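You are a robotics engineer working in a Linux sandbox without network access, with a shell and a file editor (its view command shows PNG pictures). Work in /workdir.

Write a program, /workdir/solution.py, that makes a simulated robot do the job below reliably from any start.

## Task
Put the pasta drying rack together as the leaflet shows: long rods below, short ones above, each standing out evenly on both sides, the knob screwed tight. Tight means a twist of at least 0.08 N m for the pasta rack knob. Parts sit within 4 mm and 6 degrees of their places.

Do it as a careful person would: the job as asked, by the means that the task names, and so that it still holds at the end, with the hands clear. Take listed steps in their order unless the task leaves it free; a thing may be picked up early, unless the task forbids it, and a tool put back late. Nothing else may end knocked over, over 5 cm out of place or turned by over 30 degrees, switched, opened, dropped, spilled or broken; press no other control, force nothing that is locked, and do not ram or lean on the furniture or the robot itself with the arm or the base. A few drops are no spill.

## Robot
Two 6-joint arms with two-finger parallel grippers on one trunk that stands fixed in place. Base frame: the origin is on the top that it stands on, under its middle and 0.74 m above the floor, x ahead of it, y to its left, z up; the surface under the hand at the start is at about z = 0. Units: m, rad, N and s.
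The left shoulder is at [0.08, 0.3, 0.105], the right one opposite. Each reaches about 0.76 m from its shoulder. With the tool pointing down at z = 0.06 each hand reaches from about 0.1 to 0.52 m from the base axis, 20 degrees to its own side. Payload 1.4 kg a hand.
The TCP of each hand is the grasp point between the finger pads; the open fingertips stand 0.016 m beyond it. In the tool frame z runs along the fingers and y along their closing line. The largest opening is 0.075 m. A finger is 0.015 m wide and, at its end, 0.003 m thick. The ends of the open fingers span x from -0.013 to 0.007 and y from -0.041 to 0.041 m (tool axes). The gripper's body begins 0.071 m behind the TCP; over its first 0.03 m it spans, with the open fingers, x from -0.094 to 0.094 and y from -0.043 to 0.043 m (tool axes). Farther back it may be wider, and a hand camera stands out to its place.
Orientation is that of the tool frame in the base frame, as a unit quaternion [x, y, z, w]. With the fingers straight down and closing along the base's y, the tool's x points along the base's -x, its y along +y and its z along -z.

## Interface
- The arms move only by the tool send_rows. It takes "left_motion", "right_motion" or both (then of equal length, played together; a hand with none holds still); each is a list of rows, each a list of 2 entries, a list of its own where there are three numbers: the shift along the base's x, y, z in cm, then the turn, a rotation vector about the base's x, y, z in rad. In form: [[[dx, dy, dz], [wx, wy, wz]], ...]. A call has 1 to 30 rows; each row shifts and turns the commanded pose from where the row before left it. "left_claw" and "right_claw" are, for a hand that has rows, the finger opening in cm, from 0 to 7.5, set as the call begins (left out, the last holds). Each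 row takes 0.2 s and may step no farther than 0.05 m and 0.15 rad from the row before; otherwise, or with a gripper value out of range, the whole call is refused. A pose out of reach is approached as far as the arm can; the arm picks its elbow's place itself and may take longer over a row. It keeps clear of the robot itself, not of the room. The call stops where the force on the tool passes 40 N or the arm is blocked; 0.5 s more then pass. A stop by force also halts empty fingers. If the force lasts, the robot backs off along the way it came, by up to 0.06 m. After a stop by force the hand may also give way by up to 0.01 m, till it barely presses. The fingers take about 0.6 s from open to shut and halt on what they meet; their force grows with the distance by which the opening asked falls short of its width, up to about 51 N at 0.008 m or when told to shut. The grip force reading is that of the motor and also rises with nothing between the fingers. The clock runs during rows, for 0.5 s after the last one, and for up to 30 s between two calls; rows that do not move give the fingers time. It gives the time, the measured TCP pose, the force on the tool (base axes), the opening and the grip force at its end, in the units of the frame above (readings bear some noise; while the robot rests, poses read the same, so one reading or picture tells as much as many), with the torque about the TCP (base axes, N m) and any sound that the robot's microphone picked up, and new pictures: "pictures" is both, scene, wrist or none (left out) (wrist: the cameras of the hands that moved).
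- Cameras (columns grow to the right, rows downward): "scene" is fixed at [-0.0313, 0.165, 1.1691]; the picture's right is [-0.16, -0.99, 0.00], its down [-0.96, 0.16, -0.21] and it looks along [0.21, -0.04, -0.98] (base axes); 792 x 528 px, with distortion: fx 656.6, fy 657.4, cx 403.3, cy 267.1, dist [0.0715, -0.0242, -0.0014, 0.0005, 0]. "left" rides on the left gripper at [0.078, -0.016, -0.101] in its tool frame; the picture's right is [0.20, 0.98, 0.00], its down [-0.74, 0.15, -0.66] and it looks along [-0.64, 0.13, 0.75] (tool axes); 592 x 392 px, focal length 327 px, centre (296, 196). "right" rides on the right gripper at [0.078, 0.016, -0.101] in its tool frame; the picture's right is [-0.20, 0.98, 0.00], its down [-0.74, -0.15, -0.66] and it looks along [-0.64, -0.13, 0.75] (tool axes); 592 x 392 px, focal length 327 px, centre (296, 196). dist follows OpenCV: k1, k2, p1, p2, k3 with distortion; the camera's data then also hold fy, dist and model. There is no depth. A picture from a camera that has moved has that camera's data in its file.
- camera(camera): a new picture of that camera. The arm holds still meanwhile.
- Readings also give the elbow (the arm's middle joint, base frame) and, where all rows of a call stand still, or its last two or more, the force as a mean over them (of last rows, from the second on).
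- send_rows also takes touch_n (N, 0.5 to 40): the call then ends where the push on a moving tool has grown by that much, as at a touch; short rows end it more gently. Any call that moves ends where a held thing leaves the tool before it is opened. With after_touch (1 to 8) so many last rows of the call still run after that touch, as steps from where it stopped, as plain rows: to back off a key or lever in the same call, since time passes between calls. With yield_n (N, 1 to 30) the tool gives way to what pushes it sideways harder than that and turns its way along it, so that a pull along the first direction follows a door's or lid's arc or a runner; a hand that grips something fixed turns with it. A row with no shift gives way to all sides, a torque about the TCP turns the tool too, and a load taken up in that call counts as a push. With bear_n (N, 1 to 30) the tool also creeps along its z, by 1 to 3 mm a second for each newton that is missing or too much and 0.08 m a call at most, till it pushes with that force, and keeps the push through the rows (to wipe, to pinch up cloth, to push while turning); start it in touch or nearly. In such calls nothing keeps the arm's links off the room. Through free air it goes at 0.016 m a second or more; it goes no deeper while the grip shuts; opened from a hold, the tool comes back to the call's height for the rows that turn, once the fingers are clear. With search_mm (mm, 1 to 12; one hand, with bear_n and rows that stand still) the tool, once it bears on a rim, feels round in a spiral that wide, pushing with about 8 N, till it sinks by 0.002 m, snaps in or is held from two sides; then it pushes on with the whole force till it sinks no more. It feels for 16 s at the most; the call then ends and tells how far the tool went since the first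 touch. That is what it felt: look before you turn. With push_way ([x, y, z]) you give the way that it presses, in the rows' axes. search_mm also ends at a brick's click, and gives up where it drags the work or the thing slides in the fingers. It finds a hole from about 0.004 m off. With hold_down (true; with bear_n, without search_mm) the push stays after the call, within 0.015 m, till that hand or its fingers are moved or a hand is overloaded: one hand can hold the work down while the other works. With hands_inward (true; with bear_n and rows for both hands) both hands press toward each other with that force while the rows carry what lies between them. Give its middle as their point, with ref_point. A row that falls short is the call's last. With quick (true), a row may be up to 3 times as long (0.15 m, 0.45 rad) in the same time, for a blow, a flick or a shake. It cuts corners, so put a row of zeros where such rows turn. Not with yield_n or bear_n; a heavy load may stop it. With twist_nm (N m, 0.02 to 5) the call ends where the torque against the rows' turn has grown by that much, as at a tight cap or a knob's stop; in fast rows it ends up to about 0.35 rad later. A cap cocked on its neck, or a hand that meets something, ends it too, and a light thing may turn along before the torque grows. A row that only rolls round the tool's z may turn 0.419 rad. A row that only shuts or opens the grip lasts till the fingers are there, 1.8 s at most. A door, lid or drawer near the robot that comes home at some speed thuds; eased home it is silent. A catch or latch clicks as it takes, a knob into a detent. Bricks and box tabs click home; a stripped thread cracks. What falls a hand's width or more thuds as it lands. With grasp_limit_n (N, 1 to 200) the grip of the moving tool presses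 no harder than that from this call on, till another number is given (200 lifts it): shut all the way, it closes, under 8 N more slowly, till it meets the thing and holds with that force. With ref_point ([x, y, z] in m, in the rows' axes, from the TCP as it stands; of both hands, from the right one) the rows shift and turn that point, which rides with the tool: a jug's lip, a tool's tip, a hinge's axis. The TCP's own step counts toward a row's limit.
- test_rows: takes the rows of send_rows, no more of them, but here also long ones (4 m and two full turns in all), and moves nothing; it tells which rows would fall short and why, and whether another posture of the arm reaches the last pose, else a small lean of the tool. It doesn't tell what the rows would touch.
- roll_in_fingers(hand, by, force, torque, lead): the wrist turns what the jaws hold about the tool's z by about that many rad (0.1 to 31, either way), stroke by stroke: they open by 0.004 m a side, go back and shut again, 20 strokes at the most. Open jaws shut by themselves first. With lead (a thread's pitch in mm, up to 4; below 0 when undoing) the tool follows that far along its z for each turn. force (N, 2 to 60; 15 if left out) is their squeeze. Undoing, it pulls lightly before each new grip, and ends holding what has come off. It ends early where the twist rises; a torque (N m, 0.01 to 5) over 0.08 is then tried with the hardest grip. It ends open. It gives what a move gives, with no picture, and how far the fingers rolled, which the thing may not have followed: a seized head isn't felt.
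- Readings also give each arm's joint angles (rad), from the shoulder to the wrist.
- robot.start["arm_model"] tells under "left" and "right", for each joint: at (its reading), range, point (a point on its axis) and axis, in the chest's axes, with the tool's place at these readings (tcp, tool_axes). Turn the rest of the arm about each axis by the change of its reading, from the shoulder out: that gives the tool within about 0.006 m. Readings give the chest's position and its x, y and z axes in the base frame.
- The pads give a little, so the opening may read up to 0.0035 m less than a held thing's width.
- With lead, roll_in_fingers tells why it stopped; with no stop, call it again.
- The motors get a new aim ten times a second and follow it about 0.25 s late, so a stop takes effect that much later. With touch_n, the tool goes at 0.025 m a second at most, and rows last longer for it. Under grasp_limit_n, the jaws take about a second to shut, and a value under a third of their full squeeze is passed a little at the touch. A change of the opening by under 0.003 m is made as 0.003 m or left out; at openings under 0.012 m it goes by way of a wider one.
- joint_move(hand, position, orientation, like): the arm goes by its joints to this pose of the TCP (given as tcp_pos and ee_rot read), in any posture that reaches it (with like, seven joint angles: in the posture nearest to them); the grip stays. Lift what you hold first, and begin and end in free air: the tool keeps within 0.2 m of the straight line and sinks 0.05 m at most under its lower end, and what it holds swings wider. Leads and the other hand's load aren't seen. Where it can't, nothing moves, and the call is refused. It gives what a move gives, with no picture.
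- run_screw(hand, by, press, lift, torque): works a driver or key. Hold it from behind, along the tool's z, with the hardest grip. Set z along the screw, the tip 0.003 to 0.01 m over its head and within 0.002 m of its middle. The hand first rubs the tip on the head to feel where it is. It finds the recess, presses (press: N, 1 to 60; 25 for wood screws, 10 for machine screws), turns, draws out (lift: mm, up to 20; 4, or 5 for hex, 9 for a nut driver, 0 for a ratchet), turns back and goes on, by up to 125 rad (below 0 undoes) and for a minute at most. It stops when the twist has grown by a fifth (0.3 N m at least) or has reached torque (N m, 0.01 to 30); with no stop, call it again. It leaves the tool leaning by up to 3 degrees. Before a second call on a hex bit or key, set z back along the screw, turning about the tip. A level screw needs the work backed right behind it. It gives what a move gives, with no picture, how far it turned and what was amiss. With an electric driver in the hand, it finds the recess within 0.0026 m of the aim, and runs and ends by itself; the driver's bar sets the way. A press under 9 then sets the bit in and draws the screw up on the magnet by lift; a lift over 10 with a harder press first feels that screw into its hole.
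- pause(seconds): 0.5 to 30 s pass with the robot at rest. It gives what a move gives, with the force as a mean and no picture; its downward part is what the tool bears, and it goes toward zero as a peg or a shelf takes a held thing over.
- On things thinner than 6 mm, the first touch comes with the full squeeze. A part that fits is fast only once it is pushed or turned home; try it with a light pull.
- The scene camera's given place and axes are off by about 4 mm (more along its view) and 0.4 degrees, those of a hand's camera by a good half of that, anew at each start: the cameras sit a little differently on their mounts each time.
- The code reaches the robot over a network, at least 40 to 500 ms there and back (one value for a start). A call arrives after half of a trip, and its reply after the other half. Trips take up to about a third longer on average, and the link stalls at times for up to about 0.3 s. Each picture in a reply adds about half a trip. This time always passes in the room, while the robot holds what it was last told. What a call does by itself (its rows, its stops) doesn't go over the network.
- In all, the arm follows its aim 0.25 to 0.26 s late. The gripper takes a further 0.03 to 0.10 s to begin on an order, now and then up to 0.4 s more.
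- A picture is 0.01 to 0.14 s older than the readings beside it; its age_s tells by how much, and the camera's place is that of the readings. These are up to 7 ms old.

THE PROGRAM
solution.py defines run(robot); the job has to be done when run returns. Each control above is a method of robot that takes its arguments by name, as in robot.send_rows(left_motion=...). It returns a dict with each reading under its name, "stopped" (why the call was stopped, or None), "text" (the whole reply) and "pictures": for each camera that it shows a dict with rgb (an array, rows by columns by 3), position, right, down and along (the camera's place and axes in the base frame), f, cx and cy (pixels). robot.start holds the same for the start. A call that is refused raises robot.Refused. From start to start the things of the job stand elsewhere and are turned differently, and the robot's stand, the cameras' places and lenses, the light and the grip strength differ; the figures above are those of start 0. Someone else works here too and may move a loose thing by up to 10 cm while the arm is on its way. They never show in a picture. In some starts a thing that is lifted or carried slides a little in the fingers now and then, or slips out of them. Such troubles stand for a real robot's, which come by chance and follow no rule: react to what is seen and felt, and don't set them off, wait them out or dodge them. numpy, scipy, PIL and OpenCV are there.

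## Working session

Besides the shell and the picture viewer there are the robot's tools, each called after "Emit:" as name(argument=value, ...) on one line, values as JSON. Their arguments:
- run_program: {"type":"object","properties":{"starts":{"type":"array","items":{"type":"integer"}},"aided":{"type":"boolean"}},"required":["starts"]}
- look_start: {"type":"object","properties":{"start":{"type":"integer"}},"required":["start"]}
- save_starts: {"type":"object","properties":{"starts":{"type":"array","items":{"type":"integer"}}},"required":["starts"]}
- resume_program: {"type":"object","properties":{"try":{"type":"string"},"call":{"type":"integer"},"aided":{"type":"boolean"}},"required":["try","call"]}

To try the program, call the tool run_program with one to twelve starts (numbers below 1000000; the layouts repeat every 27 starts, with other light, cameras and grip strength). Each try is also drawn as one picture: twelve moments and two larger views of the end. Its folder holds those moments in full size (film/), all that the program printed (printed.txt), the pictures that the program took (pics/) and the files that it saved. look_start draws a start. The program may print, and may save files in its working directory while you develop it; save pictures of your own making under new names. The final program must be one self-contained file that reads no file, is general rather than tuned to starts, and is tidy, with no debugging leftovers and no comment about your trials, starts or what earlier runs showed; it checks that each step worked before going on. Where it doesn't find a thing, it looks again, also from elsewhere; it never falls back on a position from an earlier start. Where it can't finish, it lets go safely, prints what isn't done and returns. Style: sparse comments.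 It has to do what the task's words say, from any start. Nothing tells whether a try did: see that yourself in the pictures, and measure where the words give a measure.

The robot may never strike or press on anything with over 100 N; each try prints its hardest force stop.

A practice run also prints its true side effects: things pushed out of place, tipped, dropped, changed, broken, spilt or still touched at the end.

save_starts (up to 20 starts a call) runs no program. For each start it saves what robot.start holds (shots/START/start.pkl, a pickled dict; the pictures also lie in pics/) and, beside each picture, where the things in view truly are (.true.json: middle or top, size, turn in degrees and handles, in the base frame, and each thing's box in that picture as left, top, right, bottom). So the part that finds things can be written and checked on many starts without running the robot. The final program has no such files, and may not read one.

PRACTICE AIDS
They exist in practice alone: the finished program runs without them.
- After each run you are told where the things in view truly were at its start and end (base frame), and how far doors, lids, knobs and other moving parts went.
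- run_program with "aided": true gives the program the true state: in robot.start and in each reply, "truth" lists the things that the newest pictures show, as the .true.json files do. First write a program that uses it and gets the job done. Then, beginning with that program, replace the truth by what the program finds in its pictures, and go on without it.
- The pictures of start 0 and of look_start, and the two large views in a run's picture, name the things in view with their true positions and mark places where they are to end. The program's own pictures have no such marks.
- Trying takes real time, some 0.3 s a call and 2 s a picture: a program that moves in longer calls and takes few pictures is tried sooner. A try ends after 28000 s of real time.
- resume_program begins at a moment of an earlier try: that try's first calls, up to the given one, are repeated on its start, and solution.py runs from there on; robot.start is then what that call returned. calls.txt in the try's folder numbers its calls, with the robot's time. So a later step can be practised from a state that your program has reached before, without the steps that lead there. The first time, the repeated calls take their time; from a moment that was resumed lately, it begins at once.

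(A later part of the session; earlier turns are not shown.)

```bash
cd /workdir && cat dev/src/e_arm.py dev/src/f_cell.py dev/src/g_survey.py
```

```text
# ---------------------------------------------------------------- moving one arm

class Arm(Linkage):
    """Postures and poses given to an arm are true ones; it works out the readings and leads them past friction."""

    FRICTION = np.array([4, 10, 7, 9, 9, 7]) * 1e-3
    STIFFNESS = np.array([80, 80, 80, 20, 20, 20])

    def __init__(self, cell, name):
        super().__init__(cell.belief, name)
        self.cell, self.held, self.busy, self.claim = cell, None, False, np.zeros((0, 4))
        self.note(cell.robot.start)
        self.aim = chain(self.side, self.read)[6]
        self.extra = np.zeros((2, 6))

    def note(self, reply):
        angles = np.array(reply[self.name + '_joint angles'])
        q = (angles - [0, 0, 0, 0, 0, np.pi / 2, 0])[[0, 1, 3, 4, 5, 6]] * [-self.side, 1, 1, 1, -self.side, -self.side]
        T = chain(self.side, q)[6]
        off = inverse(T) @ frame(Rotation.from_quat(reply[self.name + '_ee_rot']).as_matrix(), reply[self.name + '_tcp_pos'])
        trust = np.array([8, 8, 8, 0.8, 0.8, 0.8])
        J = trust[:, None] * np.linalg.solve(twists(T), screws(self.side, q))
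        q += np.linalg.solve(J.T @ J + np.eye(6), J.T @ (trust * np.r_[off[:3, 3], spin_of(off)]))
        self.take_reading(q)
        self.opening, self.force = reply[self.name + '_gripper_width'], np.array(reply[self.name + '_contact_force'])

    def load(self):
        """Balls round what the hand holds, in the tool's axes."""
        return place_balls(inverse(self.pose) @ self.held.pose, self.held.shape.balls) if self.held else np.zeros((0, 4))

    def balls(self, q=None, opening=None, load=np.zeros((0, 4))):
        links = chain(self.side, self.joints if q is None else q)
        return np.concatenate([arm_balls(links, opening or self.opening), place_balls(links[6], load)], -2)

    def send(self, aims, opening=None, **options):
        rows = []
        for aim in aims:
            row = np.array([(aim - self.aim)[:3, 3] * 100, spin_of(aim @ inverse(self.aim))])
            pieces = int(max(norm(row[0]) / 4.9, norm(row[1]) / 0.148)) + 1
            rows += [(row / pieces).tolist()] * pieces
            self.aim = aim
        if opening is not None:
            options[self.name + '_claw'] = opening * 100
        for i in range(0, len(rows), 30):
            reply = self.cell.call('send_rows', **{self.name + '_motion': rows[i:i + 30]}, **options)
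            if reply['stopped'] or 'out of reach' in reply['text']:
                self.aim = chain(self.side, self.read)[6]
                raise Setback(f"the {self.name} arm stopped: {reply['stopped'] or 'out of reach'}")
        return reply

    def aim_for(self, q, way):
        """The aim that brings the joints to q when they come the given way (+1, -1, or 0 to rest there)."""
        lead = self.FRICTION * way + self.extra[0] * (1 - way) / 2 + self.extra[1] * (1 + way) / 2
        if self.held:
            middle = carry(chain(self.side, q)[6] @ self.held.local, self.held.shape.middle)
            lead += np.r_[EZ, np.cross(middle, EZ)] @ screws(self.side, q) * self.held.shape.weight / self.STIFFNESS
        return chain(self.side, np.clip(self.reading_for(q) + lead, JOINT_LOW + 0.005, JOINT_HIGH - 0.005))[6]

    def drive(self, path, pace=1.0, **options):
        """Follows a dense path of postures, easing in and out."""
        path = np.vstack([self.joints, path])
        tools = chain(self.side, path)[6]
        far, wide = gap(tools[:-1], tools[1:])
        time = np.r_[0, np.cumsum(np.max([far / 0.04, wide / 0.13, abs(np.diff(path, axis=0)).max(1) / 0.15], 0) + 1e-9)] / pace
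        steps = np.cumsum(np.r_[0.3, 0.7, np.ones(int(time[-1])), 0.7, 0.3, 0.1])
        stops = np.array([np.interp(steps / steps[-1] * time[-1], time, joint) for joint in path.T]).T
        aims, way = [], np.zeros(6)
        for before, q in zip(np.vstack([path[0], stops]), stops):
            way = np.clip(way + (q - before) / 0.002, -1, 1)
            self.extra *= np.exp(-norm(q - before) / 1.5)
            aims.append(self.aim_for(q, way))
        return self.send(aims + [aims[-1], self.aim_for(path[-1], 0)], **options)

    def glide(self, T, pace=0.5, **options):
        path = joints_for(self.side, line(self.pose, T))
        if joint_room(path).min() < -0.08:
            raise Setback(f'the {self.name} arm cannot go straight there')
        return self.drive(path, pace, **options)

    def settle(self, T, within, point=np.zeros(3), tries=6):
        """Trims the posture until a point of the hand lies within reach of where pose T puts it."""
        goal = joints_for(self.side, T)
        for _ in range(tries):
            far, wide = gap(self.pose @ shift(point), T @ shift(point))
            if far < within and wide < 5 * within:
                break
            short = goal - self.joints
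            way = np.sign(short) * (abs(short) > min(0.0015, 0.6 * abs(short).max()))
            self.send([self.aim_for(goal, way)] * 3 + [self.aim_for(goal, 0)])
            self.extra += 0.7 * (goal - self.joints) * [way < 0, way > 0]
            half = np.clip((self.extra[1] - self.extra[0]) / 2, -0.8 * self.FRICTION, self.FRICTION)
            self.extra = np.clip(self.extra.mean(0), -0.04, 0.04) + [-half, half]


# ---------------------------------------------------------------- both arms among the things on the table

PARK = np.array([0, -0.6, 1.65, 1.25, 0, 0])
MARGIN = 0.02


class Cell:
    """Finds ways and viewpoints for the arms and keeps the belief in step with the pictures."""

    def __init__(self, robot):
        self.robot, self.belief, self.dice = robot, Belief(), np.random.default_rng(0)
        self.arms = [Arm(self, name) for name in ('left', 'right')]
        self.scene_camera = Thing(self.belief, 'scene')
        self.scene_camera.put(camera_pose(robot.start['pictures']['scene']), spread([4, 4, 8], 0.4))
        picture = robot.start['pictures']['left']
        self.lens, self.picture_size = (picture['f'], np.array([picture['cx'], picture['cy']])), np.shape(picture['rgb'])[:2]
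        self.things = []
        self.bounds = np.array([[-0.25, -0.45], [0.44, 0.43]])

    def add(self, name, shape):
        self.things.append(Thing(self.belief, name, shape))
        return self.things[-1]

    def other(self, arm):
        return self.arms[arm is self.arms[0]]

    def call(self, control, **arguments):
        reply = getattr(self.robot, control)(**arguments)
        for arm in self.arms:
            arm.note(reply)
        return reply

    def obstacles(self, *without):
        held = [arm.held for arm in self.arms]
        return {thing: thing.pose for thing in self.things if thing.known and thing not in held and thing not in without}

    def clearance(self, arm, q, obstacles, opening=None, load=None, touch=None, strangers=np.zeros((0, 4))):
        """The least gap of each posture. Fingers and load may meet the things in touch, and then come nearer to all."""
        balls = arm.balls(q, opening, arm.load() if load is None else load)
        moving = np.delete(balls, [ARM_END - 2, ARM_END - 1], -2)
        centres, radii = moving[..., :3], moving[..., 3]
        index = np.arange(radii.shape[-1])
        fine, outer = (index < FINGER_END) | (index >= ARM_END - 2), (index < HAND_END) | (index >= ARM_END - 2)
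        close = fine & (touch is not None)
        gaps = centres[..., 2] - radii + MARGIN * close
        for thing, T in obstacles.items():
            apart = thing.shape.distance(carry(inverse(T), centres)) - radii
            gaps = np.minimum(gaps, apart + (close & (thing in (touch or ()))))
        gaps *= np.where(close, 4, 1)
        room = np.minimum(centres[..., :2] - self.bounds[0], self.bounds[1] - centres[..., :2]).min(-1) - radii + MARGIN
        own = ball_gaps(moving[..., outer, :], balls[..., WRIST_END + 1:ARM_END, :]).min(-1)
        return np.minimum(np.min([gaps, room, ball_gaps(moving, np.vstack([MAST, strangers])) - 0.01], (0, -1)), own)

    def ease(self, arm, T, obstacles, load=None, **how):
        """1 where the hand can take pose T with room to spare; below 0 where it cannot."""
        q = joints_for(arm.side, T)
        ease = np.minimum(joint_room(q - arm.error(arm.terms)) / 0.2 - 0.15, 1)
        able = ease > 0
        if able.any():
            load = load[able] if np.ndim(load) > 2 else load
            ease[able] = np.minimum(ease[able], self.clearance(arm, q[able], obstacles, load=load, **how) / 0.03 - 0.1)
        return ease

    def route(self, arm, goal):
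        """Postures that lead to the goal, from trees grown at both ends; None if there is no way."""
        start, other = arm.joints, self.other(arm)
        how = dict(obstacles=self.obstacles(), load=arm.load(), strangers=other.balls(load=other.load()))
        ends = np.array([start, goal])
        tight = self.clearance(arm, ends, **how) - 0.002

        def between(a, b):
            return np.linspace(a, b, int(norm(b - a) / 0.035) + 2)

        def free(path):
            need = np.minimum(MARGIN, (tight + 0.04 * norm(path[:, None] - ends, axis=2)).min(1))
            return np.cumprod(self.clearance(arm, path, **how) > need).sum()

        def joins(a, b):
            return free(between(a, b)) == len(between(a, b))

        trees, corners = ([[start]], [[goal]]), [start, goal] if joins(start, goal) else None
        for i in range(600):
            if corners:
                break
            mine, theirs = trees[i % 2], trees[1 - i % 2]
            blend = self.dice.dirichlet([1, 1, 1]) @ [start, goal, np.r_[ends[i % 2, 0], -0.4, 1.2, 1, ends[i % 2, 4:]]]
            target = np.clip(blend + self.dice.normal(0, min(0.1 + i / 80, 0.8), 6), JOINT_LOW + 0.15, JOINT_HIGH - 0.15)
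            target[2] = np.clip(target[2], 0.6, 2.7)
            branch = min(mine, key=lambda b: norm(b[-1] - target))
            path = between(branch[-1], target)
            reached = free(path)
            if reached > 3:
                mine.append(branch + [path[reached - 2]])
                near = min(theirs, key=lambda b: norm(b[-1] - mine[-1][-1]))
                if joins(mine[-1][-1], near[-1]):
                    corners = (mine[-1] + near[::-1])[::1 - 2 * (i % 2)]
        if not corners:
            return None
        path = np.vstack([between(a, b) for a, b in zip(corners, corners[1:])])
        for _ in range(20 * (len(corners) > 2)):
            i, j = np.sort(self.dice.integers(len(path), size=2))
            if joins(path[i], path[j]):
                path = np.vstack([path[:i], between(path[i], path[j]), path[j:]])
        return path

    def move(self, arm, goal, **options):
        other = self.other(arm)
        path = None
        if other.busy or ball_gaps(arm.balls(goal, load=arm.load()), other.balls()).min() > 0.03:
            path = self.route(arm, goal)
        if path is None and not other.busy and goal is not PARK:
            self.move(other, PARK)
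            path = self.route(arm, goal)
        if path is None:
            raise Setback(f'no free way for the {arm.name} arm')
        arm.drive(path, **options)

    def picture(self, arm=None):
        """A view from an arm's camera or from the scene camera."""
        camera = arm.camera if arm else self.scene_camera
        picture = self.robot.camera(camera=camera.name)['pictures'][camera.name]
        if arm:
            arm.take_reading(joints_for(arm.side, camera_pose(picture) @ inverse(camera_mount(arm.side))))
        return View(picture, camera, np.vstack([MAST] + [a.balls()[WRIST_END * (a is arm):] for a in self.arms]))

    def in_sight(self, arm, cameras, points, subjects):
        """For each camera pose, the share of the points that it would show."""
        hand = silhouette(self.picture_size, [pixels(camera_mount(arm.side), s, *self.lens)[0] for s in gripper_solids(arm.opening)])
        free = cv2.erode(1 - hand.astype(np.float32), np.ones((25, 25), np.uint8), borderValue=0)
        shown = sample(free, pixels(cameras, points, *self.lens)[0]) > 0.9
        eyes = cameras[:, None, :3, 3]
        for thing in self.things:
            if thing.known and thing not in subjects:
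                back = inverse(thing.pose)
                for drum in thing.shape.drums:
                    shown &= ~hits_drum(carry(back, eyes), carry(back, points), drum, 0.003)
        for ball in self.other(arm).balls():
            t = np.sum((ball[:3] - eyes) * (points - eyes), -1) / np.sum((points - eyes) ** 2, -1)
            shown &= norm(eyes + (points - eyes) * t.clip(0, 1)[..., None] - ball[:3], axis=-1) > ball[3]
        return shown.mean(1)

    def viewpoint(self, arm, points, distance, subjects=(), dislike=None):
        """A posture from which the arm's camera shows the points, and its cost."""
        n, middle, other = 12000, points.mean(0), self.other(arm)
        f, centre = self.lens
        rays = unit(np.c_[(self.dice.uniform((190, 45), (400, 190), (n, 2)) - centre) / f, np.ones(n)])
        R = Rotation.from_quat(self.dice.normal(size=(n, 4))).as_matrix()
        cameras = frame(R, middle - (R @ rays[..., None])[..., 0] * self.dice.uniform(*distance, (n, 1)))
        tools = cameras @ inverse(inverse(arm.pose) @ arm.camera.pose)
        ease = self.ease(arm, tools, self.obstacles(), strangers=np.vstack([other.balls(load=other.load()), other.claim]))
        cameras, q, ease = cameras[ease > 0.4], joints_for(arm.side, tools[ease > 0.4]), ease[ease > 0.4]
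        if not len(q):
            return None, np.inf
        sight = cameras[:, :3, 3] - middle
        cost = (4 * (1 - self.in_sight(arm, cameras, points, subjects)) + 0.5 * (1 - ease) + 3 * norm(sight, axis=1)
                + 0.2 * norm(q - arm.joints, axis=1) + (dislike(unit(sight), q) if dislike else 0))
        return q[cost.argmin()], cost.min()

    def look_at(self, points, distance, arm=None, **how):
        """Takes the given arm, or the better of the free ones, to where it sees the points."""
        offers = [(*self.viewpoint(a, points, distance, **how), a) for a in self.arms if a is arm or not (arm or a.busy)]
        q, _, arm = min(offers, key=lambda offer: offer[1])
        if q is None:
            raise Setback('no place to look from')
        self.move(arm, q)
        return self.picture(arm)

    def track(self, view, *things):
        """Fits the things to the view; gives the matches of those that it really shows."""
        x, P = self.belief.x.copy(), self.belief.P.copy()
        things = list(things)
        while things:
            matches, surprise = fit(view, things, [thing for thing in self.things if thing.known])
            worst = min(matches, key=lambda match: match.share(OUTLINE))
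            if worst.share(OUTLINE) > 0.5 and surprise < 60:
                return {match.thing: match for match in matches}
            things.remove(worst.thing)
            self.belief.x, self.belief.P = x.copy(), P.copy()
        return {}

    def choose_pose(self, view, thing, poses, doubt, merit):
        """Fits the thing from each of the poses and keeps the fit of most merit; gives that merit."""
        x, P = self.belief.x.copy(), self.belief.P.copy()

        def attempt(T):
            self.belief.x, self.belief.P = x.copy(), P.copy()
            thing.put(T, level_doubt(T, thing.shape, *doubt))
            match = self.track(view, thing).get(thing)
            return merit(match) if match else 0

        return attempt(max(poses, key=attempt))


# ---------------------------------------------------------------- finding the parts

class Bench(Cell):
    """The cell with the rack's parts, and how to find them."""

    def __init__(self, robot):
        super().__init__(robot)
        self.foot, self.post, self.knob = self.add('foot', Foot()), self.add('post', Post()), self.add('knob', Knob())
        self.rods = [self.add('long rod', Rod(LONG)) for _ in range(4)] + [self.add('short rod', Rod(SHORT)) for _ in range(3)]
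        self.leaflet = self.add('leaflet', Leaflet())

    def calibrate(self, arm, count=5):
        """Learns the arm's errors from unlike views of the foot."""
        views, postures = [], []

        def dislike(sight, q):
            return 2 * ramp(sight[:, 2], 0.75, 0.4) + sum(1.6 * np.exp(-norm(q - p, axis=1)) for p in postures)

        for _ in range(count + 3):
            near = len(views) > 1
            rim = carry(self.foot.pose, lathe([(0.02, FOOT_HEIGHT), (0.06 if near else 0.1, FOOT_HEIGHT)], 8))
            view = self.look_at(rim, (0.16 if near else 0.25, 0.55), arm, subjects=[self.foot], dislike=dislike)
            postures.append(arm.joints)
            if self.track_foot(view):
                views.append(view)
            if len(views) == count:
                return views
        raise Setback('the foot is not where it was seen')

    def track_foot(self, view):
        match = self.track(view, self.foot).get(self.foot)
        if match and match.share(HOLE_RIM) < 0.6 and np.sum(match.kind == HOLE_RIM) > 12:
            base = self.foot.pose

            def rim_share(yaw):
                self.foot.local = base @ turn(Z, yaw)
                return Match(view, self.foot, [], 2).share(HOLE_RIM)

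            self.foot.loosen(spread(0, [0, 0, 8]))
            rim_share(max(np.arange(0, 180, 5) * DEG, key=rim_share))
            match = self.track(view, self.foot).get(self.foot)
        return match
```

```bash
cd /workdir && cat dev/mk.sh dev/harness.py dev/x1.py dev/lib.py dev/show.py; nproc; free -g
```

```text
#!/bin/bash
cd /workdir; cat dev/src/*.py dev/harness.py $1 > solution.py; python -m pyflakes solution.py 2>/dev/null | grep -v "_time\|_tb\|redefinition" ; python -c "import solution"


# ================================================================ DEV HARNESS
import pickle as _pk, time as _time, os as _os, traceback as _tb
np.set_printoptions(precision=4, suppress=True, linewidth=200)
class _Pick(_pk.Pickler):
    def persistent_id(s, o):
        if isinstance(o, _Rec): return 'ROBOT'
        if isinstance(o, type) and globals().get(o.__name__) is o and o.__module__ == Thing.__module__: return o.__name__
class _Unpick(_pk.Unpickler):
    def persistent_load(s, n): return _G.get('robot') if n == 'ROBOT' else globals()[n]
def _save(name, o):
    with open(name, 'wb') as f: _Pick(f, 2).dump(o)
def _load(name): return _Unpick(open(name, 'rb')).load()
_G = dict(n=0, pic=0, t=0, truth=None)
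class _Rec:
    def __init__(s, r): s.r = r; s.start = r.start; s.Refused = r.Refused; _G['robot'] = s; _G['truth'] = r.start.get('truth')
    def __getattr__(s, name):
        def f(**k):
            o = getattr(s.r, name)(**k); _G['n'] += 1; _G['t'] = o.get('time_s', _G['t']); _G['last'] = o
            if o.get('truth'): _G['truth'] = o['truth']
            odd = {a: b for a, b in o.items() if b is not None and a not in ('text', 'truth', 'pictures', 'time_s') and not a.startswith(('left_', 'right_', 'chest')) and 'joints allow' not in a}
            if odd and name != 'camera': log('  !!', odd)
            return o
        return f
def log(*a):
    with open('log.txt', 'a') as f: print(f"[{_G['n']} {_G['t']:.0f}s]", *a, file=f)
def overlay(view, matches, sc=2):
    im = cv2.resize(np.clip(view.rgb, 0, 255).astype(np.uint8)[:, :, ::-1], None, fx=sc, fy=sc, interpolation=cv2.INTER_CUBIC)
    for m in matches:
        uv = view.project(carry(m.thing.pose, m.points))[0]; r = m.misfit()[0]
        for u, ok in zip(uv, m.found & (abs(r) < 1.2)):
            cv2.circle(im, tuple(int(c) for c in np.round(((u.clip(-999, 9999) + 0.5) * sc - 0.5) * 8)), 8 if sc > 1 else 4, (0, 255, 0) if ok else (255, 0, 255), -1, cv2.LINE_AA, 3)
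    return im
def _instrument():
    global fit
    _fit, _picture = fit, Cell.picture
    def picture(self, arm=None):
        v = _picture(self, arm); _G['pic'] += 1; v.id = _G['pic']; v.fits = 0
        _os.makedirs('dbg', exist_ok=True); _save(f'dbg/{v.id:03d}.pkl', (self, v.camera, _G['last']))
        cv2.imwrite(f'dbg/{v.id:03d}.jpg', overlay(v, [], 1)); return v
    def fit2(view, things, others):
        before = [inverse(view.camera.pose) @ t.pose for t in things]
        ms, s = _fit(view, things, others); view.fits += 1
        log(f'   fit {view.id}.{view.fits} {view.camera.name} surprise {s:.0f}', ' | '.join(f"{m.thing.name} n{len(m.kind)} {m.share(OUTLINE):.2f}/{m.share(HOLE_RIM):.2f} d{gap(b, inverse(view.pose) @ m.thing.pose)[0] * 1e3:.1f}" for m, b in zip(ms, before)))
        cv2.imwrite(f'dbg/{view.id:03d}.jpg' if view.fits == 1 else f'dbg/{view.id:03d}_{view.fits}.jpg', overlay(view, ms)); return ms, s
    fit, Cell.picture = fit2, picture
def checkpoint(job, name):
    _save(f"ck_{name}.pkl", job); log('CHECKPOINT', name)
def truth(name):
    return [(t['centre'], t['yaw'], t['tilt']) for t in _G['truth'] or [] if t['name'].endswith(name)]
def run(robot):
    _instrument(); b=Bench(_Rec(robot))
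    for a in b.arms:
        a.drive(np.vstack([joints_for(a.side,line(a.pose,shift([-0.08,0,0.03])@a.pose)),np.linspace(joints_for(a.side,shift([-0.08,0,0.03])@a.pose),PARK,20)]))
    v=b.picture()
    T,s=scan_table([v],b.foot.shape,np.eye(4),lattice(np.arange(0.1,0.6,0.012),np.arange(-0.5,0.5,0.012),[0]))[0]
    log(T[:3,3],s,truth('foot'))
    b.foot.put(T,spread([15,15,0.1],[0.02,0.02,30]))
    y=T[1,3]
    for a in b.arms:
        b.calibrate(a); log(b.foot.pose[:3,3],bearing(b.foot.pose[:,0])/DEG,b.belief.x[a.errors][:6]/DEG,b.belief.x[a.camera.slot]*1e3)
        for p in ((0.28,y+0.3*a.side,0),(0.52,y+0.25*a.side,0)):
            b.look_at(np.array(p)+lathe([(0.06,0),(0.15,0)],8),(0.3,0.7),a,subjects=b.things,dislike=lambda s,q:2*ramp(s[:,2],0.8,0.3))
        b.move(a,PARK)
    checkpoint(b,'cal')
import glob,pickle,sys,os,json,time
os.environ['OPENBLAS_NUM_THREADS']='1'
for f in sorted(glob.glob('/workdir/dev/src/*.py'))+['/workdir/dev/harness.py']: exec(compile(open(f).read(),f,'exec'))
log=print
def grid(ims,cols,out='/workdir/dev/v.png'):
    ims=list(ims)
    while len(ims)%cols: ims.append(np.zeros_like(ims[0]))
    cv2.imwrite(out,np.vstack([np.hstack(ims[i:i+cols]) for i in range(0,len(ims),cols)]))
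def moment(run,i):
    job,cam,o=_load(f'{run}/dbg/{i:03d}.pkl'); arm=cam.parent
    return job,View(o['pictures'][cam.name],cam,np.vstack([MAST]+[a.balls()[WRIST_END*(a is arm):] for a in job.arms])),o
import sys,cv2,numpy as np
# show.py run cols scale ids...
run,cols,sc=sys.argv[1],int(sys.argv[2]),float(sys.argv[3]); ims=[]
for i in sys.argv[4:]:
    r=run
    if ':' in i: r,i=i.split(':'); r=run+r
    a=i.split('.'); im=cv2.imread(f'runs/{r}/dbg/{int(a[0]):03d}'+('_'+a[1] if len(a)>1 and a[1]!='1' else '')+'.jpg')
    im=cv2.resize(im,(int(592*sc),int(392*sc)),interpolation=cv2.INTER_AREA); cv2.putText(im,r[4:]+' '+i,(4,16),0,0.5,(0,255,255),1); ims.append(im)
while len(ims)%cols: ims.append(np.zeros_like(ims[0]))
cv2.imwrite('dev/v.png',np.vstack([np.hstack(ims[i:i+cols]) for i in range(0,len(ims),cols)]))
2
               total        used        free      shared  buff/cache   available
Mem:               3           0           3           0           0           3
Swap:              0           0           0
```

```bash
cd /workdir && cat dev/t8.py dev/t9.py dev/t10.py; ls runs; ls runs/010_start1 runs/010_start1/dbg | head -80; cat shots/0/pics/000_scene.true.json | head -c 3500
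```

```text
exec(open('dev/lib.py').read())
# camera pose measurements relative to the true foot
out=[]
def measure(pic,name,footT,opening=OPEN):
    B=Belief(); a=Linkage(B,name); q=joints_for(a.side,camera_pose(pic)@inverse(camera_mount(a.side))); a.take_reading(q)
    foot=Thing(B,'foot',Foot()); foot.put(footT,spread(0,0)); v=View(pic,a.camera)
    m=fit(v,[foot],[foot])[0][0]
    if m.share(OUTLINE)<0.7: return None
    cam=Thing(B,'c'); 
    for _ in range(2):
        cam.put(v.pose,spread(0,0)); v.camera=cam; foot.put(foot.pose,spread(1.5,1.5)); m=fit(v,[foot],[foot])[0][0]
    if m.share(OUTLINE)<0.8 or m.share(HOLE_RIM)<0.7: return None
    r,J=m.misfit(); J=J[:,foot.slot]; uv=v.project(carry(foot.pose,m.points))[0]-v.centre
    rad=np.sum(m.normal*uv,1)
    J=np.c_[J,rad,m.normal,rad*np.sum(uv**2,1)/v.f**2,m.kind==0,m.kind==1]
    w=m.found/(1+(r/0.7)**2)**2; w/=0.3**2*(1+w.sum()/60)
    H=J.T*w@J; g=-J.T*w@r
    return q,inverse(v.pose)@foot.pose,H,g,np.sqrt(np.sum(w*r*r)/w.sum())
for run in ('004_start22','005_start20','005_start21'):
    l=pickle.load(open(f'runs/{run}/log.pkl','rb')); t=[t for o in l[:3] for t in o['truth'] if 'foot' in t['name']][0]; F=shift(np.array(t['centre'])*[1,1,0])@turn(Z,t['yaw']*DEG)
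    for h in ('left','right'):
        rows=[];prev=PARK
        for o in l:
            if o.get('hand')==h and h in o['pictures'] and o['tag'] in('foot',''):
                m=measure(o['pictures'][h],h,F); q=joints_for(1 if h=='left' else -1,camera_pose(o['pictures'][h])@inverse(camera_mount(1 if h=='left' else -1)))
                if m: rows.append(m+(np.clip((q-prev)/0.003,-1,1),))
                prev=q
        print(run,h,len(rows)); 
        if rows: out.append((run,h,F,rows))
for s in (1,3,6,7,8,12,14,22,23,26):
    rows={'left':[],'right':[]}; F=None
    for i in range(1,17):
        if not os.path.exists(f'runs/010_start{s}/dbg/{i:03d}.pkl'): continue
        job,v,o=moment(f'runs/010_start{s}',i); t=[t for t in o['truth'] if 'foot' in t['name']]
        if not t or not v.camera.parent: continue
        t=t[0]; F2=shift(np.array(t['centre'])*[1,1,0])@turn(Z,t['yaw']*DEG)
        if F is not None and gap(F,F2)[0]>0.002: print(s,'moved at',i); break
        F=F2; h=v.camera.name; m=measure(o['pictures'][h],h,F)
        if m: rows[h].append(m+(v.camera.parent.trail,))
    print(s,[len(r) for r in rows.values()],np.mean([m[4] for r in rows.values() for m in r]))
    out+=[(s,h,F,r) for h,r in rows.items() if r]
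pickle.dump(out,open('dev/meas.pkl','wb'))
exec(open('dev/lib.py').read())
D=pickle.load(open('dev/meas.pkl','rb'))
groups={}
def build(run,h,F,rows):
    side=1 if h=='left' else -1; n=len(rows); blocks=[]; ys=[]
    for k,(q,M,H,g,rms,trail) in enumerate(rows):
        L=chain(side,q); C=L[6]@camera_mount(side); Cm=F@inverse(M)
        qm=joints_for(side,Cm@inverse(camera_mount(side)))
        # linearise about the measured posture
        S=screws(side,qm); L=chain(side,qm); A=-np.linalg.inv(twists(F)); y=np.r_[A@S@(qm-q),np.zeros(6)]
        tq=weight_torques(side,q); c={}
        def put(name,cols,sig,per=False,intr=None):
            cols=np.atleast_2d(cols.T).T; B=np.zeros((12,cols.shape[1]))
            if intr is None: B[:6]=A@cols
            else: B[6:]=cols
            if per: Z_=np.zeros((12,n*B.shape[1])); Z_[:,k*B.shape[1]:(k+1)*B.shape[1]]=B; B=Z_
            c[name]=B; groups.setdefault(name,sig)
        for j in range(6):
            s=S[:,j]*DEG
            q0=np.array([0,0.44,1.29,1.41,0,0]); p0=chain(side,q0)[6][:3,3]; s0=screws(side,q0)[:,j]*DEG
            t0=weight_torques(side,q0); put(f'off{j}',s-(np.r_[s0[:3]+np.cross(s0[3:],p0),0,0,0] if j>2 else s0),2); put(f'play{j}',s,0.1,True); put(f'trail{j}',s*trail[j],0.1)
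            put(f'gain{j}',s*(q[j]-[0,0.4,1.3,1.2,0,0][j]),0.3); put(f'harm{j}',np.c_[s*np.sin(2*q[j]),s*np.cos(2*q[j])],0.15)
            if j: put(f'sag{j}',s*tq[j]-s0*t0[j],0.3); put(f'sgn{j}',s*np.tanh(tq[j]/0.05)-s0*np.tanh(t0[j]/.05),0.15)
            put(f'lt{j}',twists(L[j])[:,:3]*MM,1); put(f'lr{j}',twists(L[j])[:,[3+a for a in range(3) if a!=JOINT_AXES[j]]]*DEG,0.3)
        for a in range(3):
            put(f'wt{a}',np.eye(6)[a]*MM,8); put(f'wr{a}',twists(shift(p0))[:,3+a]*DEG,.2)
        for j in (0,4,5): put(f'side{j}',S[:,j]*DEG*side,0.3)
        put('ws0',twists(shift(p0))[:,3]*DEG*side,.2)
        put('camt',twists(Cm)[:,:3]*MM,2.5); put('camr',twists(Cm)[:,3:]*DEG,0.3)
        put('_foot',twists(F)*[.3*MM,.3*MM,.1*MM,0,0,.3*DEG],1)
        I=np.eye(6); put('f',I[:,0]*0.01,1,intr=1); put('pp',I[:,1:3],2,intr=1); put('k1',I[:,3]*0.01,2,intr=1); put('swell',I[:,4:],0.3,True,intr=1); put('swo',I[:,4],0.3,intr=1); put('swh',I[:,5],0.3,intr=1)
        w,V=np.linalg.eigh(H); w=np.maximum(w,1e-9); W=np.sqrt(w)[:,None]*V.T
        blocks.append({a:W@b for a,b in c.items()}); ys.append(W@y+V.T@g/np.sqrt(w))
    return {a:np.vstack([b[a] for b in blocks]) for a in groups},np.concatenate(ys)
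data=[build(*d) for d in D]
def ard(names,its=60):
    sig={a:groups[a] for a in names}; mu={a:0. for a in names}
    for it in range(its):
        num={a:0 for a in names}; den=dict(num); mn=dict(num); md=dict(num); ll=0; posts=[]
        for c,y in data:
            K=np.eye(len(y))+sum(sig[a]**2*c[a]@c[a].T for a in names); r=y-sum(mu[a]*c[a][:,0] for a in names)
            Ki=np.linalg.inv(K); al=Ki@r; ll-=0.5*(r@al+np.linalg.slogdet(K)[1])
            for a in names: t=c[a].T@al; num[a]+=t@t; d=np.sum(c[a]*(Ki@c[a])); den[a]+=d
            posts.append((Ki,r,{a:mu[a]+sig[a]**2*c[a].T@al for a in names}))
        one=[a for a in names if data[0][0][a].shape[1]==1 and not a.startswith('gain')]
        N=sum(np.hstack([c[a] for a in one]).T@p[0]@np.hstack([c[a] for a in one]) for (c,y),p in zip(data,posts))+np.diag([1/groups[a]**2 for a in one])
        b=sum(np.hstack([c[a] for a in one]).T@p[0]@p[1] for (c,y),p in zip(data,posts))-[mu[a]/groups[a]**2 for a in one]
        for a,d in zip(one,np.linalg.solve(N,b)): mu[a]+=d
        for a in names:
            if a[0]!='_' and it: sig[a]*=(num[a]/den[a])**0.25
    print('ll',round(ll,1),' '.join(f'{a}={mu[a]:.2f}~{sig[a]:.2f}' if mu[a] else f'{a}~{sig[a]:.2f}' for a in sorted(names) if sig[a]>0.015 or abs(mu[a])>0.02)); return posts
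base=[a for a in groups if a.rstrip('012345') in('off','play','trail','sag','sgn','camt','camr','_foot','swell')]
exec(open('dev/t9.py').read())
np.set_printoptions(precision=2)
core=('off','play','trail','sag','sgn','camt','camr','_foot','swell','wt','wr','swo','swh','ws')
p=ard([a for a in groups if a.rstrip('012345') in core],60)
print([np.mean([x[2][k] for x in p[i::2]],0) for k in ('camt','camr') for i in (0,1)],[np.std([x[2][k] for x in p],0) for k in ('camt','camr')])
p=ard([a for a in groups if a.rstrip('012345') in core or a=='harm5'],60)
002_start1
004_start22
005_start20
005_start21
006_start21
007_start21
008_start20
008_start21
009_start21
010_start1
010_start12
010_start14
010_start18
010_start2
010_start22
010_start23
010_start26
010_start3
010_start6
010_start7
010_start8
runs/010_start1:
calls.txt
ck_cal.pkl
dbg
film
film.png
log.txt
pics
printed.txt
solution.py

runs/010_start1/dbg:
001.jpg
001.pkl
002.jpg
002.pkl
002_2.jpg
003.jpg
003.pkl
004.jpg
004.pkl
005.jpg
005.pkl
006.jpg
006.pkl
007.jpg
007.pkl
008.jpg
008.pkl
009.jpg
009.pkl
010.jpg
010.pkl
011.jpg
011.pkl
012.jpg
012.pkl
013.jpg
013.pkl
014.jpg
014.pkl
015.jpg
015.pkl
{"time_s": 0.0, "things": [{"name": "pasta rack foot", "centre": [0.266, -0.081, 0.015], "size": [0.17, 0.17, 0.03], "yaw": 178.0, "tilt": 0, "foot_top_z": [0.0, 0.03], "box": [458, 174, 554, 268]}, {"name": "pasta rack post", "centre": [0.439, -0.238, 0.017], "size": [0.034, 0.034, 0.27], "yaw": -136.0, "tilt": 90, "foot_top_z": [0.0, 0.034], "box": [497, 105, 644, 132]}, {"name": "long drying rod", "centre": [0.166, 0.211, 0.018], "size": [0.3, 0.012, 0.012], "yaw": -97.0, "tilt": 0, "foot_top_z": [0.012, 0.024], "box": [307, 294, 440, 305]}, {"name": "long drying rod", "centre": [0.211, 0.205, 0.018], "size": [0.3, 0.012, 0.012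], "yaw": -97.0, "tilt": 0, "foot_top_z": [0.012, 0.024], "box": [301, 269, 438, 279]}, {"name": "long drying rod", "centre": [0.257, 0.199, 0.018], "size": [0.3, 0.012, 0.012], "yaw": -97.0, "tilt": 0, "foot_top_z": [0.012, 0.024], "box": [308, 244, 437, 254]}, {"name": "long drying rod", "centre": [0.302, 0.193, 0.018], "size": [0.3, 0.012, 0.012], "yaw": -97.0, "tilt": 0, "foot_top_z": [0.012, 0.024], "box": [304, 219, 436, 229]}, {"name": "short drying rod", "centre": [0.24, -0.297, 0.018], "size": [0.22, 0.012, 0.012], "yaw": -112.0, "tilt": 0, "foot_top_z": [0.012, 0.024], "box": [565, 199, 679, 229]}, {"name": "short drying rod", "centre": [0.283, -0.314, 0.018], "size": [0.22, 0.012, 0.012], "yaw": -112.0, "tilt": 0, "foot_top_z": [0.012, 0.024], "box": [570, 175, 684, 206]}, {"name": "short drying rod", "centre": [0.326, -0.332, 0.018], "size": [0.22, 0.012, 0.012], "yaw": -112.0, "tilt": 0, "foot_top_z": [0.012, 0.024], "box": [574, 152, 682, 182]}, {"name": "pasta rack knob", "centre": [0.439, -0.463, 0.016], "size": [0.032, 0.032, 0.031], "yaw": 177.0, "tilt": 0, "foot_top_z": [0.0, 0.031], "box": [679, 91, 695, 111]}, {"name": "short rod rest", "centre": [0.283, -0.314, 0.009], "size": [0.148, 0.128, 0.018], "yaw": -112.0, "tilt": 0, "foot_top_z": [0.0, 0.018], "box": [581, 151, 676, 235]}, {"name": "pasta rack leaflet", "centre": [0.62, 0.282, 0.133], "size": [0.42, 0.193, 0.265], "yaw": -105.0, "tilt": 0, "foot_top_z": [0.0, 0.265], "box": [135, -4, 398, 133]}, {"name": "long rod rest", "centre": [0.234, 0.202, 0.009], "size": [0.196, 0.174, 0.018], "yaw": -97.0, "tilt": 0, "foot_top_z": [0.0, 0.018], "box": [301, 214, 411, 310]}]}
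```

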